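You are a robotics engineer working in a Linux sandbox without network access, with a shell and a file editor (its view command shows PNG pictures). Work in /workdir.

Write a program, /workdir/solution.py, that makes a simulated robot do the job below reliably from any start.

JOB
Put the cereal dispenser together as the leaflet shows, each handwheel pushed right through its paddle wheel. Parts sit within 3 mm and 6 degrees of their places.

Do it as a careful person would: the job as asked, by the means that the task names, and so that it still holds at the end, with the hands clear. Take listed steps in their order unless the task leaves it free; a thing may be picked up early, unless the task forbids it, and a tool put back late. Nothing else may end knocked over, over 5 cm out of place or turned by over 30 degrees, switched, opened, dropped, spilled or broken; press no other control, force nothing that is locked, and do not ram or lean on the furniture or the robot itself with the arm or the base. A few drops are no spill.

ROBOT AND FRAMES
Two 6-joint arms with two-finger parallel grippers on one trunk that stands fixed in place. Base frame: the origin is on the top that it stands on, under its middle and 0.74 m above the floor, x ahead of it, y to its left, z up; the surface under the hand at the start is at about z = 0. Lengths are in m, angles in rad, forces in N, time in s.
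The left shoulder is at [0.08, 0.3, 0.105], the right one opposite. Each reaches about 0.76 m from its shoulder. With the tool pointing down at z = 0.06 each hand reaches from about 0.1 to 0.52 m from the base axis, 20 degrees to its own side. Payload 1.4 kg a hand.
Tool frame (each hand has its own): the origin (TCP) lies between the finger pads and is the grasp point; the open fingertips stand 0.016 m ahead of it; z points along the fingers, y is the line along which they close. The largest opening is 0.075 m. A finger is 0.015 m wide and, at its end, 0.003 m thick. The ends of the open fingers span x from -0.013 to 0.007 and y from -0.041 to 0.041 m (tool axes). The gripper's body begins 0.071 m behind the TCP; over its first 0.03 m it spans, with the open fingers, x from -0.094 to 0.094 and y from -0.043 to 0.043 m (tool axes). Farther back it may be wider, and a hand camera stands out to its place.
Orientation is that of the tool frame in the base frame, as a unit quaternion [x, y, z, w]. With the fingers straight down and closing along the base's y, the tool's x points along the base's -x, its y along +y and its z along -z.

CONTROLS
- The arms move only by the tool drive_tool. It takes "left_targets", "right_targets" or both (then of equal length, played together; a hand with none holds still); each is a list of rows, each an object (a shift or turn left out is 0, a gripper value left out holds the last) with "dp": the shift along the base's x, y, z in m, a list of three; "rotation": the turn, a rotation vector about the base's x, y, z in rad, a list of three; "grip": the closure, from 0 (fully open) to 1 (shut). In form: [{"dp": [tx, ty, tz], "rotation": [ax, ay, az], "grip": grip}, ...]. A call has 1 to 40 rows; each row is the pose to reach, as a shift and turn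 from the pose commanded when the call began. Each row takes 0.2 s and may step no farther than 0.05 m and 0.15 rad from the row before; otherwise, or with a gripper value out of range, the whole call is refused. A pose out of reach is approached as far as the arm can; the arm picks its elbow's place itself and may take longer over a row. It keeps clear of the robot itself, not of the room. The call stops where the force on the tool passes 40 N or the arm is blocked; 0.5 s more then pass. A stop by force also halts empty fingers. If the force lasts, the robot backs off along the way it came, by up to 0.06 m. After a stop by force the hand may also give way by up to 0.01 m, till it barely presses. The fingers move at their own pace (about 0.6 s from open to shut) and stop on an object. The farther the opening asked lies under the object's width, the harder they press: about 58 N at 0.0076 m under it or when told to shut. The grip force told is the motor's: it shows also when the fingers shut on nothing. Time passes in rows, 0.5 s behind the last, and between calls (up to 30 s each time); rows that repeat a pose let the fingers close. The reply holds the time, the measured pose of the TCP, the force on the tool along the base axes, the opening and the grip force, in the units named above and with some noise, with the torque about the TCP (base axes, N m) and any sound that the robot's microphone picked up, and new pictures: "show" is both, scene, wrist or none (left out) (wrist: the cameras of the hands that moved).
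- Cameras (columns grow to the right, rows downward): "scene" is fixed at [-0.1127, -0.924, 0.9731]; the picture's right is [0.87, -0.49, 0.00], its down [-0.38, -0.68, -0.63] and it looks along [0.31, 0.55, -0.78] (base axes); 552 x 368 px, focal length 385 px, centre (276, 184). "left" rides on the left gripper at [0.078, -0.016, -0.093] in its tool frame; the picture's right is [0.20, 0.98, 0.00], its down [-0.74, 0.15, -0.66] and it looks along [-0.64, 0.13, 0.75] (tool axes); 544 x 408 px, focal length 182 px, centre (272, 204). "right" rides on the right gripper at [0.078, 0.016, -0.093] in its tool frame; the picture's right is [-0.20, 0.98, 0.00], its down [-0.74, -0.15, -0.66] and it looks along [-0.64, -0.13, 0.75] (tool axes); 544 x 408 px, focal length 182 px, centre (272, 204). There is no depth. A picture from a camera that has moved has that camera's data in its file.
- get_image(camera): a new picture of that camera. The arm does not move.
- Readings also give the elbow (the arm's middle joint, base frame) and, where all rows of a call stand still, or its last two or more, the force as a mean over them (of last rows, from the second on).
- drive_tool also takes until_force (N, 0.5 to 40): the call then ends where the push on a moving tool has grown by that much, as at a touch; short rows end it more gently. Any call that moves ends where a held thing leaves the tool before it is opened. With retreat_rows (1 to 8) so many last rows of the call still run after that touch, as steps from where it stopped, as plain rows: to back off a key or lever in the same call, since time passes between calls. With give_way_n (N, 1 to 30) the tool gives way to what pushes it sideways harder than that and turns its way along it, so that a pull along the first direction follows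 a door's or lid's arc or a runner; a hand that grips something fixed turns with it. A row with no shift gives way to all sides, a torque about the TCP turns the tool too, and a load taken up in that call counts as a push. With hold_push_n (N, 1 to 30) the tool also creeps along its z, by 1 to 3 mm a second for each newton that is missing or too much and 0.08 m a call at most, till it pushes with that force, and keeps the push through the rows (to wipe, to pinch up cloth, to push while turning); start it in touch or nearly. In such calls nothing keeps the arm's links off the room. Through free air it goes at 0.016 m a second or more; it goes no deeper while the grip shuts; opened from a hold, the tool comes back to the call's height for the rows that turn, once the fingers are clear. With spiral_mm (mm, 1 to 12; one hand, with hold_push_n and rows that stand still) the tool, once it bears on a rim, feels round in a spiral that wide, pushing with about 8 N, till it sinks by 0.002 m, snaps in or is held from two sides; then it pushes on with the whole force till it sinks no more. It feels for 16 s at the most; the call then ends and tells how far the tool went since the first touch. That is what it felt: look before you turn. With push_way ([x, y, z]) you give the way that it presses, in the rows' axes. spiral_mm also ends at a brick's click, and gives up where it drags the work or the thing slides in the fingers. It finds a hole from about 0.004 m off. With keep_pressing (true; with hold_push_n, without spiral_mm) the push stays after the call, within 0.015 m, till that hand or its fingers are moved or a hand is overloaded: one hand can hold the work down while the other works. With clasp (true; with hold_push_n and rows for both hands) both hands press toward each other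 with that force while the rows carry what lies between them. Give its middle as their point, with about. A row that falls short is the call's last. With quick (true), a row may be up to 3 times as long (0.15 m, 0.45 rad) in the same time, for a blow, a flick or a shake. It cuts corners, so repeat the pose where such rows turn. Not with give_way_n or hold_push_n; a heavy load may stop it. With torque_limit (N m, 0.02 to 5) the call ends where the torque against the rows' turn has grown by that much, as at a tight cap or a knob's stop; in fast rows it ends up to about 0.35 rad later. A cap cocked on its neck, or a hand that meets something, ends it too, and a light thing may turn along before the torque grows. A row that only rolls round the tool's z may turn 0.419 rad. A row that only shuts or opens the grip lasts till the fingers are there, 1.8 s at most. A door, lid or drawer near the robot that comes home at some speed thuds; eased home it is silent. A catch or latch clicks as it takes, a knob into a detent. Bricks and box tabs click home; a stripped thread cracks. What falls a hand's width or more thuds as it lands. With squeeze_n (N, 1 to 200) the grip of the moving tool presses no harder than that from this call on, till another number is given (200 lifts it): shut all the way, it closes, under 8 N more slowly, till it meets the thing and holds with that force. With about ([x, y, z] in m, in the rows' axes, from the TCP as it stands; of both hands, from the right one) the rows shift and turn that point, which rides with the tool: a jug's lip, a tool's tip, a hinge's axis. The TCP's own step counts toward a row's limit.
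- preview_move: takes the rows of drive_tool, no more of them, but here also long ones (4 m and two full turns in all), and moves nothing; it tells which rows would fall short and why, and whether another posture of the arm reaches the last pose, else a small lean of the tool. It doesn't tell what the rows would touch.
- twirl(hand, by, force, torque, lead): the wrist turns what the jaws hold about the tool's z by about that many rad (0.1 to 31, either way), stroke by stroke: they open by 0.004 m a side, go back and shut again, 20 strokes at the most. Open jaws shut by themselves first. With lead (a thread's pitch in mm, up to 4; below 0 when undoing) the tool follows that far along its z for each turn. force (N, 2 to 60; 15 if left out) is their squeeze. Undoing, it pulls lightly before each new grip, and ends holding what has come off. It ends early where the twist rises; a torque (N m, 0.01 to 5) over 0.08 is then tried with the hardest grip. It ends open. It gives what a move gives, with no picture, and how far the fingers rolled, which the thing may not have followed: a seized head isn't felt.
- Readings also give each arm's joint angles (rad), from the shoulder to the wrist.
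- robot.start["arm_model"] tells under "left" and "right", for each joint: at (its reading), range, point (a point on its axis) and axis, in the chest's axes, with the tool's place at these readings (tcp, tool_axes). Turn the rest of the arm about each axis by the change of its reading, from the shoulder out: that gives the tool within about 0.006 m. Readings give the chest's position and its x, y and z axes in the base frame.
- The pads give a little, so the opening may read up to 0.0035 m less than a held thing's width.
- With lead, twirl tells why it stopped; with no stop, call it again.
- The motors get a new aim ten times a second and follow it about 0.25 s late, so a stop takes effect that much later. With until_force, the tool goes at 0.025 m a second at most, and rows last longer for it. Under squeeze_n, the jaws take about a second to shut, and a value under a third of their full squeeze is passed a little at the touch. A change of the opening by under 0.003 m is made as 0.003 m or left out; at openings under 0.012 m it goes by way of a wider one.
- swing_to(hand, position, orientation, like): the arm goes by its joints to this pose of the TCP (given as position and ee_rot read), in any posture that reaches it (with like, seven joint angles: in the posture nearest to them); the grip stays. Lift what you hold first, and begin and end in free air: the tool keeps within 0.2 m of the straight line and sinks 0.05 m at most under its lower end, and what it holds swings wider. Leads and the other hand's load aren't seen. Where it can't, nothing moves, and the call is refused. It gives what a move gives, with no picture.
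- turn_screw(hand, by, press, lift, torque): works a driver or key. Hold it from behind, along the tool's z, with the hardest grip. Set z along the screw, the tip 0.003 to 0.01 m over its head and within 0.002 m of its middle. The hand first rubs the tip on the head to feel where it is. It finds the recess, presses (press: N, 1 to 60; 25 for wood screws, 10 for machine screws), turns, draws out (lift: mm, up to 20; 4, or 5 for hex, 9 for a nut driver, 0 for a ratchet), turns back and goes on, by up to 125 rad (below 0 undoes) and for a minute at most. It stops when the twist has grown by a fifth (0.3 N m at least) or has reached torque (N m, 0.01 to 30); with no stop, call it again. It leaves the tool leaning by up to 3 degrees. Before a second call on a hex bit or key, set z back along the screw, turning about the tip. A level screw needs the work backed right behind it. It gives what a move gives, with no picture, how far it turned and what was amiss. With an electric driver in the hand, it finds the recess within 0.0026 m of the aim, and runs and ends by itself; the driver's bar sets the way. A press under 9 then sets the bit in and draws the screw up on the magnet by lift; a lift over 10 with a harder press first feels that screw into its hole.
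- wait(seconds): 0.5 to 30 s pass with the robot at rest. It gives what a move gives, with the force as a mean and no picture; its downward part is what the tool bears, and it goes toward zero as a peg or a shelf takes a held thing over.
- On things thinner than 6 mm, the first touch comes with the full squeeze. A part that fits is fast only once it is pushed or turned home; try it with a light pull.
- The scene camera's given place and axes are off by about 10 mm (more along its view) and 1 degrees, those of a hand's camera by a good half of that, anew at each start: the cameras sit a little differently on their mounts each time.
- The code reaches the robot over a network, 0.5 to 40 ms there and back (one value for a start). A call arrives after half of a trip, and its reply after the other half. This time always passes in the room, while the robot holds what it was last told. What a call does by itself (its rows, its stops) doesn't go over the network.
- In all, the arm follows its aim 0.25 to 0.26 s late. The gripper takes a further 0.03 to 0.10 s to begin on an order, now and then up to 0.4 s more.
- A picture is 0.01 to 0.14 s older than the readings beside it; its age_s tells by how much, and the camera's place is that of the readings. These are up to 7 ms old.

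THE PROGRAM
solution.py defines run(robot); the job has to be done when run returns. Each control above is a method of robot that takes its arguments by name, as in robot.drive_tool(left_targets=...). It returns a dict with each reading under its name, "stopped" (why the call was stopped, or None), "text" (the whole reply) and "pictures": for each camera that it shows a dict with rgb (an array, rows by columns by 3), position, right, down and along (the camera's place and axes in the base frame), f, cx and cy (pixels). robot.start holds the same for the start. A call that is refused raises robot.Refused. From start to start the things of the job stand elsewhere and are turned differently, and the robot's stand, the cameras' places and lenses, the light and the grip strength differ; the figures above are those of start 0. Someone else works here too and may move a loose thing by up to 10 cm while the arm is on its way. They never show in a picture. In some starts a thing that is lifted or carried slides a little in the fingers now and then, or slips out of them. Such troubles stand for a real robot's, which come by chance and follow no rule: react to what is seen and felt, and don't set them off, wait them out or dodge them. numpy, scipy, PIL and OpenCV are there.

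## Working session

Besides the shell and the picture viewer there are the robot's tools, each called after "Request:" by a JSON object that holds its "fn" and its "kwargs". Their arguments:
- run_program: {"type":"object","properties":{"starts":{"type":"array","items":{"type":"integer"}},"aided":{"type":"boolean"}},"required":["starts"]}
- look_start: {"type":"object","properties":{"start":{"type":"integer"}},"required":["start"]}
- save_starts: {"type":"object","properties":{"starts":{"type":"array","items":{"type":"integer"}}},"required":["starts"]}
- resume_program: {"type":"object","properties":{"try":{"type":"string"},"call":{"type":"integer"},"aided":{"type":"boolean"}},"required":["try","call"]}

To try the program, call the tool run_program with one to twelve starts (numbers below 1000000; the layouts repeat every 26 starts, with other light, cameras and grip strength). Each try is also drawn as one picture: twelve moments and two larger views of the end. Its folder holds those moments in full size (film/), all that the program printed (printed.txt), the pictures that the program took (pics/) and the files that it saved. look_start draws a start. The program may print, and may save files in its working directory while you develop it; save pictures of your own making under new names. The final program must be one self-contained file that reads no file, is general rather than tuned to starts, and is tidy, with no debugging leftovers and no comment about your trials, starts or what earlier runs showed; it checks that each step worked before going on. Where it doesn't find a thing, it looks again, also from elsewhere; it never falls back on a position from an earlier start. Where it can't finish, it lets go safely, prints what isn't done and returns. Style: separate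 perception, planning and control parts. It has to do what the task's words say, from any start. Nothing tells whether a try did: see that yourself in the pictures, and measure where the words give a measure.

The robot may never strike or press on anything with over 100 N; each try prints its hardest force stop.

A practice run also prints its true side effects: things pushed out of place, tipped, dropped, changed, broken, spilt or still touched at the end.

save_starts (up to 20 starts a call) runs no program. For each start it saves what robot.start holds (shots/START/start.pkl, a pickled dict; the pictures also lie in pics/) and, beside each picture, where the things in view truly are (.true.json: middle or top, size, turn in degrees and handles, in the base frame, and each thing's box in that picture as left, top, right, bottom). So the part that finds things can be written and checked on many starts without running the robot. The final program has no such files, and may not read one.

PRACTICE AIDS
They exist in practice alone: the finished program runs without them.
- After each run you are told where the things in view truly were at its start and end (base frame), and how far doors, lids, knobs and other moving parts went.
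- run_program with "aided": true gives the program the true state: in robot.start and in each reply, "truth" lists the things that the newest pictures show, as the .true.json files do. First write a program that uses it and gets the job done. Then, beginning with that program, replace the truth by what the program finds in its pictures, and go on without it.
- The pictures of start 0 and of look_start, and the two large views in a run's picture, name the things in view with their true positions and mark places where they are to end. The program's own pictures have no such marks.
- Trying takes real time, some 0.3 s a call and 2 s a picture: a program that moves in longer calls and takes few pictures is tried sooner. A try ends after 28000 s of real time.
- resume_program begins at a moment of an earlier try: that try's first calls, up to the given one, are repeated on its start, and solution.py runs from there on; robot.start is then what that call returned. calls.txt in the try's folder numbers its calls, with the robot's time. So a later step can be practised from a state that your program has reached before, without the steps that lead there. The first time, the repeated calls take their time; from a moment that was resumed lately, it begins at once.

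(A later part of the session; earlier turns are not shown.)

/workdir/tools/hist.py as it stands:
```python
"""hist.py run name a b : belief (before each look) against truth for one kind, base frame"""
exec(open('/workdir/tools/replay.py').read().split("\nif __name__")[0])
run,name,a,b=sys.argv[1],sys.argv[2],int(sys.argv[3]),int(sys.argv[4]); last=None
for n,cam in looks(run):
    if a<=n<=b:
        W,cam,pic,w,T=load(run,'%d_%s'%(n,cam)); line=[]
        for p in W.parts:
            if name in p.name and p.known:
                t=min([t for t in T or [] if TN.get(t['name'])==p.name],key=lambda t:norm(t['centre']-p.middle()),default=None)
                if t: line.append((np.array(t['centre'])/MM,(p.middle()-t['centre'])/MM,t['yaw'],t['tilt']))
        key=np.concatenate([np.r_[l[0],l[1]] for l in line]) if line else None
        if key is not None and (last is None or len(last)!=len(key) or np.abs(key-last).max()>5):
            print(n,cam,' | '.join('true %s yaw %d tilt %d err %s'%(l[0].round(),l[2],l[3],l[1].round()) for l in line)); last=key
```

```bash
cd /workdir && X='CHECKPOINT|plan 0|circle|glide|misfit' W=200 N=60 tools/lg 030_start20 380 470
```

```text
/workdir/runs/030_start20
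381 753 look right !pawh 0.15/76 grha 0.68/57
381 753 verify grha True 0.41
381 753 DONE green handwheel [ 0.7 -1. -0.3 0.2 -3.6 0.5] T [ 60.7 -10.1 157. ] yaw 0 tilt 91 z [0.135, 0.179] bel [-0. -1. 0.] st [0.304, -0.246]
383 758 look right ho 0.56/364
385 761 look right ho 0.57/417
388 769 grip 0 -> 2.5
390 772 look right ho 0.47/273
392 778 look scene !pawh 0.31/34
393 778 look right !st 0.00/0 ho 0.54/272
395 780 look right !st 0.39/12 ho 0.57/272
398 786 look right !pawh 0.28/177 ho 0.55/273
400 790 look right !pawh 0.27/170 ho 0.56/269
402 792 grip 15 -> 14.5
404 795 look right !pawh 0.32/132 ho 0.58/358
404 795 verify ho True 0.41
406 798 look right !pawh 0.31/256 ho 0.40/437
406 798 DONE hopper [ 0.8 0.3 -0.8 0.1 0. -1.3] T [-60. 0.1 231. ] yaw 0 tilt 0 z [0.166, 0.296] bel [ 1. 0. -0.] st [0.304, -0.246]
408 802 look right ho 0.45/394
410 806 look right ho 0.60/429
412 813 grip 0 -> 2.5
414 817 look right ho 0.56/254
416 820 look scene !pawh 0.14/12
417 820 look right ho 0.57/253
419 822 look right !st 0.00/0 ho 0.55/253 !pawh 0.00/0
419 822 TROUBLE the place for the hopper does not show T [ 64.9 -5.3 265. ] yaw -1 tilt 1 z [0.199, 0.33] bel [-3. 3. -0.] st [0.304, -0.246]
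420 822 look right ho 0.55/253 !pawh 0.00/0
421 822 look right ho 0.54/253 !pawh 0.00/0
422 822 look scene !pawh 0.07/7
424 824 look right !st 0.00/0 ho 0.56/253 !pawh 0.00/0
424 824 TROUBLE the place for the hopper does not show T [ 63.9 -4.2 265. ] yaw -1 tilt 1 z [0.199, 0.331] bel [-2. 2. -0.] st [0.304, -0.246]
425 824 look right ho 0.56/253 !pawh 0.00/0
426 824 look right ho 0.56/253 !pawh 0.00/0
427 824 look scene !pawh 0.11/7
429 826 look right !st 0.00/0 ho 0.56/253 !pawh 0.00/0
429 826 TROUBLE the place for the hopper does not show T [ 62.9 -4.2 265. ] yaw -1 tilt 1 z [0.199, 0.331] bel [-2. 2. 0.] st [0.304, -0.246]
430 826 look right ho 0.56/253 !pawh 0.00/0
431 826 look right ho 0.55/253 !pawh 0.00/0
432 826 look scene !pawh 0.07/7
434 831 look scene !pawh 0.14/12
435 831 look right ho 0.46/227
437 833 look right ho 0.53/227
440 838 grip 15 -> 14.5
442 840 look right ho 0.53/420
442 840 DONE hopper T [292.2 -84.3 65. ] yaw -71 tilt 0 z [0.0, 0.13] bel [4. 1. 1.] st [0.304, -0.246]
444 842 look right ho 0.50/434
446 846 look right ho 0.51/462
449 854 grip 0 -> 2.5
451 856 look right ho 0.50/465
453 860 look scene !pawh 0.16/12
454 860 look right !st 0.00/0 ho 0.51/473
456 863 look right !st 0.40/12 ho 0.52/473 !pawh 0.17/69
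461 874 look right ho 0.55/470 !pawh 0.00/0
464 879 look right ho 0.54/467 !pawh 0.00/0
467 886 look right ho 0.53/440 !pawh 0.00/0
469 888 grip 15 -> 14.5
```

```bash
cd /workdir && export OMP_NUM_THREADS=1; python3 tools/relook.py 030_start20 395,417,419,456 1
```

```text
395 br 0.70/38 !ch 0.26/11 ch 0.55/209 !grha 0.54/7 pawh 0.35/187 grli 0.47/74 ho 0.45/246 ho 0.57/272 !st 0.39/12
417 ho 0.57/253
419 grli 0.62/124 ho 0.66/47 ho 0.55/253
456 br 0.72/65 ch 0.62/101 !grha 0.63/13 grli 0.54/155 !pawh 0.17/69 ho 0.47/495 ho 0.52/473 !st 0.40/12
```

View /workdir/view/a.png

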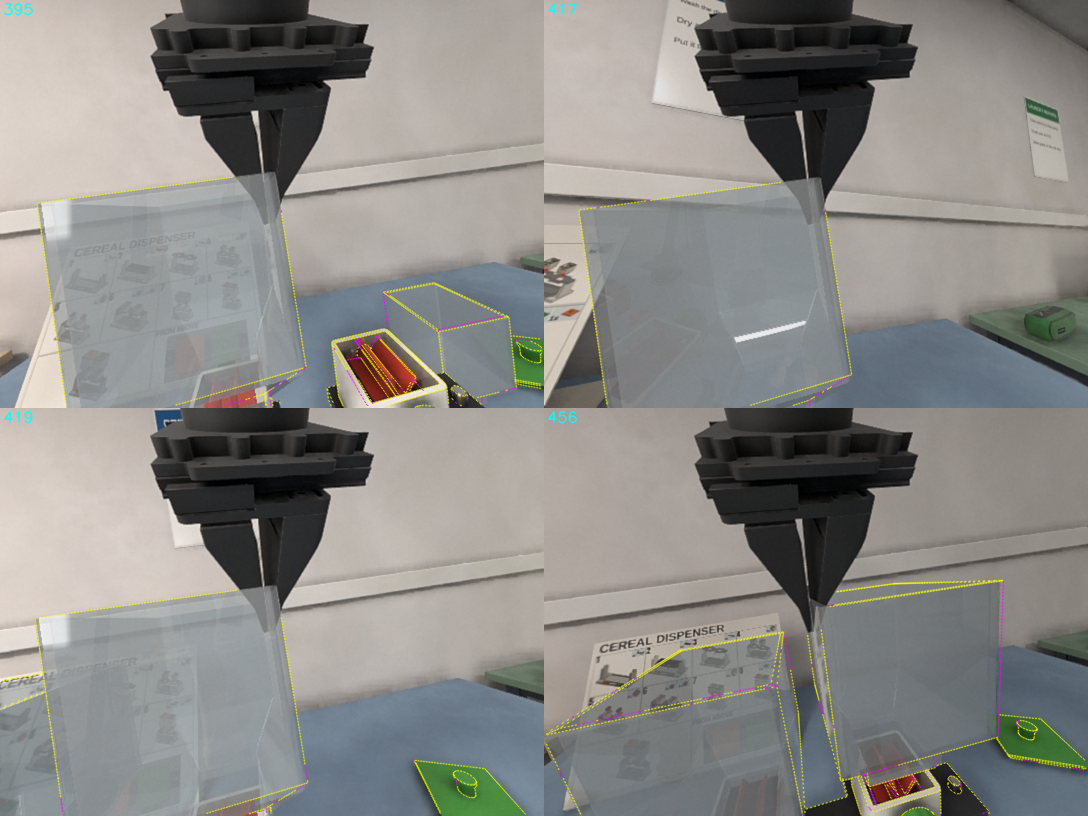

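```bash
cd /workdir && X='CHECKPOINT|plan 0|NONE' W=170 N=100 tools/lg 030_start25 62 135
```

```text
/workdir/runs/030_start25
 62 124 glide err [-0.1 0.1 -0.6] [-0.1 0.1 0.1] F [0.1, 0.0, -1.6]
 62 124 misfit@7 0.4 -0.5 [ 0. -0.1 -0.5 -0.1 -0. 0.1]
 63 124 look right tr 0.59/268
 63 124 misfit@7 0.8 -0.8 [-0.1 0.5 -0.9 -0.3 0. 0.1]
 64 128 glide err [ 0.2 -0.1 3.5] [ 0.1 -0.1 -0. ] F [0.5, -0.6, 1.7]
 64 128 misfit@0 0.3 1.0 [ 0. 0.3 0.9 0.1 0.1 -0. ]
 65 132 circle 0.003 F [1.2, -0.1, 1.5]
 65 132 misfit@0 0.7 1.1 [-0.2 0.5 1. -0. 0.1 -0.1]
 66 135 circle 0.005 F [2.0, -0.3, 3.1]
 66 135 misfit@0 1.2 1.1 [-0.4 1.2 1. 0.1 0. -0. ]
 67 139 circle 0.0075 F [1.7, -0.9, 1.9]
 68 139 look right tr 0.62/254 !pawh 0.33/84
 68 139 misfit@0 1.0 1.7 [-1. 0.2 1.5 -0.2 0.1 0. ]
 68 139 misfit@0 1.0 1.7 [-1. 0.2 1.5 -0.2 0.1 0. ]
 69 141 glide err [ 0.6 -0.1 -2.7] [-0.1 0.6 -0. ] F [3.1, 0.2, -0.9]
 70 144 glide err [-1.5 0.3 -2.3] [ 0.1 0.4 -0.1] F [-0.7, -0.1, -1.7]
 70 144 misfit@7 1.8 -1.7 [-0.5 -1.6 -2. -0.4 0.1 -0.1]
 71 147 glide err [ 0.1 0.4 -1. ] [0. 0.2 0.1] F [0.3, -0.2, -0.4]
 71 147 misfit@7 0.4 -0.8 [-0.4 0.1 -0.9 -0.2 0. 0.1]
 72 147 LOST paddle wheel right [ 129. -579. 19.] T [ 259.1 -216.4 19. ] yaw 31 tilt 90 z [0.0, 0.038] bel [1. 2. 1.] st [0.323, -0.303]
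 72 147 look right tr 0.59/268 !pawh 0.31/84
 72 147 misfit@7 0.8 -0.8 [ 0.3 0.3 -1. -0.3 0. -0.2]
 73 150 glide err [-0.2 -0.7 3.5] [-0.1 -0.2 -0.3] F [3.4, -0.1, 1.1]
 73 150 misfit@0 1.0 1.0 [ 0.4 -0.1 0.8 0.2 -0.1 -0.3]
 74 153 circle 0.003 F [2.1, -1.0, 1.2]
 74 153 misfit@0 0.3 1.0 [-0.2 0.1 0.8 0.3 -0.1 0. ]
 75 157 circle 0.005 F [3.0, -0.4, 0.7]
 75 157 misfit@0 0.7 0.9 [-0.2 0.4 0.8 0.3 0. -0.2]
 76 160 circle 0.0075 F [1.6, -0.2, -0.4]
 77 160 look right tr 0.61/269
 77 160 misfit@0 1.2 2.0 [-1. -0. 1.8 0.2 -0.2 0.2]
 77 160 misfit@0 1.2 2.0 [-1. -0. 1.8 0.2 -0.2 0.2]
 78 162 glide err [-0. -0.3 -0.9] [-0.1 -0.3 -0.1] F [1.9, 0.7, -0.8]
 79 165 glide err [-0.3 -0.8 -0.3] [-0.2 -0.2 -0.1] F [-1.6, 1.0, -2.5]
 79 165 misfit@7 1.0 -0.2 [ 0.7 -0.3 -0.4 0.2 -0.2 -0.1]
 80 167 glide err [ 0.3 -0.4 -0.1] [-0.2 -0. -0.1] F [-0.6, 0.0, -2.4]
 80 167 misfit@7 0.6 0.0 [ 0.4 0.3 -0.1 0. -0.2 -0.1]
 81 167 look right tr 0.59/269
 81 167 misfit@7 1.4 -0.2 [ 0.6 1. -0.4 -0.1 -0.2 -0.1]
 82 170 glide err [ 0.9 -0.3 -0.1] [-0.2 -0.1 -0.1] F [0.3, -0.1, -1.1]
 82 170 misfit@7 1.2 0.1 [ 0.4 0.9 -0.1 0.1 -0.2 -0.1]
 83 172 glide err [ 0.4 -0.1 0.3] [-0.1 -0.1 -0. ] F [2.6, 0.6, -1.7]
 83 172 misfit@7 0.5 0.4 [ 0.2 0.4 0.2 0.1 -0.1 -0. ]
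 84 172 look right tr 0.60/269
 84 172 misfit@7 0.4 0.5 [ 0.3 0.1 0.4 0. -0.2 0. ]
 85 175 glide err [-0.5 0.3 3.6] [ 0.2 -0.1 0.1] F [2.1, 0.0, 1.2]
 85 175 misfit@0 0.8 1.2 [-0.4 -0.4 1. 0.1 0.2 0.1]
 86 179 circle 0.003 F [1.0, -0.2, 0.5]
 86 179 misfit@0 0.9 0.8 [-0.2 -0.6 0.6 0.1 0.2 0.1]
 87 182 circle 0.005 F [0.9, 1.3, 0.1]
 87 182 misfit@0 0.8 1.0 [-0.3 0.5 0.8 0.1 0.2 0.1]
 88 186 circle 0.0075 F [2.2, 1.3, 0.5]
 89 186 look right tr 0.61/267
 89 186 misfit@0 1.2 1.8 [-1.1 -0. 1.7 0.1 -0. 0.1]
 89 186 misfit@0 1.2 1.8 [-1.1 -0. 1.7 0.1 -0. 0.1]
 90 188 glide err [-1.4 0.3 -3.6] [-0.1 0.4 0.1] F [-2.0, 0.6, -3.6]
 91 190 glide err [-0.9 0.3 -3.8] [0. 0.2 0.1] F [-1.9, 0.5, -3.0]
 91 190 TROUBLE the tray does not go in T [-1. 0.1 27. ] yaw 0 tilt 1 z [0.016, 0.039] bel [ 1. -1. 15.] st [0.323, -0.303]
 92 190 look right tr 0.62/269
 93 190 look right tr 0.61/269
 94 190 look scene 
 97 201 look scene 
 98 201 look right st 0.58/357 tr 0.70/270
100 204 look right st 0.56/158 tr 0.63/270
102 211 glide err [-0.4 0. 4.1] [-0.4 0.2 -0.1] F [0.1, -0.4, 1.4]
102 211 misfit@7 0.6 4.3 [ 0.1 -0.4 4. -0.2 -0.3 -0.1]
103 213 glide err [-0.2 0.6 -0.8] [-0.2 0.2 0.1] F [-0.1, -0.5, 1.1]
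103 213 misfit@7 0.8 -0.7 [-0.6 -0.2 -1. -0.2 -0.2 0.1]
104 213 look right tr 0.64/258
104 213 misfit@7 2.9 -0.7 [ 1. -2.4 -2.1 -2.4 -0.6 -0.2]
105 216 glide err [-1.3 -1.1 -0.6] [-0.4 0.4 -0.3] F [-0.2, 0.6, -0.4]
105 216 misfit@7 2.6 -0.3 [ 1.4 -1.6 -0.9 -0.5 -0.4 -0.3]
106 219 glide err [-1.2 -0.7 -0.5] [-0.3 0.5 -0.2] F [1.5, 0.6, 0.7]
106 219 misfit@7 2.2 -0.4 [ 0.9 -1.5 -0.8 -0.5 -0.2 -0.3]
107 221 glide err [-1.4 -0.8 -0.5] [-0.2 0.1 -0. ] F [0.2, 0.2, -0.6]
107 221 misfit@7 1.7 -0.3 [ 0.8 -1.5 -0.6 -0.1 -0.2 -0. ]
108 224 glide err [-0.8 -0.8 -0.4] [-0.2 -0. -0.1] F [1.0, 1.6, -1.1]
108 224 misfit@7 1.4 -0.2 [ 0.9 -0.8 -0.4 0. -0.2 -0.1]
109 224 look right tr 0.62/268
109 224 misfit@7 4.6 6.7 [-1.1 -4. 4.5 -4.4 -0.7 -0.3]
110 227 glide err [2.4 0.7 6.7] [ 0. -1. -0.1] F [-2.9, 1.8, 4.3]
110 227 misfit@7 3.0 7.7 [-0.5 2.9 7.3 1. -0.1 -0.1]
111 230 glide err [2.9 0.6 6.5] [ 0.2 -1. -0. ] F [-3.7, 1.4, 9.9]
111 230 misfit@7 3.4 7.5 [-0.4 3.3 7.1 1. 0.1 -0. ]
112 233 glide err [3.2 1.2 6.3] [ 0.3 -1. 0.1] F [-4.3, 0.8, 10.8]
112 233 misfit@7 4.0 7.4 [-1.1 3.7 6.9 1. 0.3 0.1]
113 235 TROUBLE the right hand has met something T [-1. 0.1 29. ] yaw 180 tilt 4 z [0.016, 0.042] bel [ 0. 4. 11.] st [0.323, -0.303]
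114 235 look right tr 0.56/266
115 235 look right tr 0.58/265
116 235 look scene 
118 237 look right st 0.54/245 tr 0.59/266
120 242 glide err [1.3 0.4 6.4] [ 0.1 -0.9 0.4] F [-3.5, 0.9, 9.3]
120 242 misfit@7 2.4 7.2 [-0.6 1.6 6.9 0.9 0. 0.4]
121 245 TROUBLE the right hand has met something T [-0.3 8.1 32. ] yaw 180 tilt 9 z [0.016, 0.048] bel [-0. -6. 8.] st [0.323, -0.303]
122 245 look right tr 0.59/266
123 245 look right tr 0.59/266
124 245 look scene 
124 245 MOVE tray right 4.6 seat [ 0. -18. 136. 51. 78. -95.] [ -2. 16. 105. 65. 101. 84.] plan 1s
127 257 look scene 
128 257 look right st 0.55/270 tr 0.63/266
```

```bash
cd /workdir && export OMP_NUM_THREADS=1; python3 tools/relook.py 030_start25 89,100,104,109,114,122 1; python3 tools/hist.py 030_start25 tray 85 130; cat tools/bias.py | head -30
```

```text
89 ch 0.52/214 !grha 0.33/13 st 0.62/237 tr 0.61/267
100 ch 0.59/258 ch 0.38/29 ho 0.55/19 tr 0.63/270 st 0.56/158
104 ch 0.55/196 ch 0.39/26 st 0.58/241 ho 0.43/17 tr 0.64/258
109 ch 0.53/175 !ch 0.30/24 st 0.58/234 ho 0.55/19 tr 0.62/268
114 ch 0.45/106 ch 0.34/22 st 0.54/247 ho 0.53/18 tr 0.56/266
122 ch 0.44/111 !ch 0.30/24 st 0.55/244 ho 0.51/18 tr 0.59/266
89 right true [ 323. -302.   27.] yaw -85 tilt 1 err [-1. -0.  0.]
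92 right true [ 323. -303.   42.] yaw -85 tilt 1 err [-2.  0.  0.]
97 scene true [ 333. -324.  166.] yaw 93 tilt 11 err [ 0.  3. -2.]
100 right true [ 318. -309.   51.] yaw 94 tilt 1 err [-0.  2.  0.]
104 right true [ 322. -303.   27.] yaw 95 tilt 1 err [-0.  1.  5.]
114 right true [ 331. -302.   32.] yaw 95 tilt 9 err [-6.  1.  8.]
127 scene true [ 301. -278.  124.] yaw -108 tilt 22 err [ 2. -3.  8.]
130 right true [ 328. -302.   44.] yaw -85 tilt 2 err [-1. -2.  2.]
"""bias.py runs word : chained replay of each seating; error (belief - truth, stand axes) at the last looks while held"""
exec(open('/workdir/tools/replay.py').read().split("\nif __name__")[0])
def rel_err(W,held,sup,T):
    global ST
    ST=next((t for t in T if 'stand' in t['name']),ST if 'ST' in globals() else None)
    S=frame((*ST['centre'][:2],0),rot_z(ST['yaw']*DEG)); L=inverse(W.named('stand')[0].pose())@held.pose(); m=carry(L,held.kind.middle)
    t=min([t for t in T if TN.get(t['name'])==held.name],key=lambda t:norm(t['centre']-held.middle()),default=None)
    if t is None: return None
    c=carry(inverse(W.named('stand')[0].pose())@held.parent.pose()@W.cameras[held.parent.hand].local,np.zeros(3))-m
    return (m-carry(inverse(S),np.array(t['centre'])))/MM,np.degrees(np.arccos(abs(L[2,2]))),t['tilt'],unit(c)
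exec(os.environ.get('PRE','')); allv=[]
for run in sorted(sum([glob.glob('/workdir/runs/'+g) for g in sys.argv[1].split(',')],[])):
    run=run.split('/')[-1]
    for a,b in spans(run,sys.argv[2]):
        r=[e for n,e in replay(run,a,b,False)[2:6] if e is not None]
        if r:
            m=np.mean([e[0] for e in r],0); allv.append(m)
            if not os.environ.get('Q'): print(run,a,m.round(1),'along view %.1f'%(m@r[-1][3]),'tilt bel %.1f true %.1f'%(np.mean([e[1] for e in r]),np.mean([e[2] for e in r])),'cam',r[-1][3].round(1))
print('mean',np.mean(allv,0).round(2),'rms',np.sqrt(np.mean(np.square(allv),0)).round(2))
```

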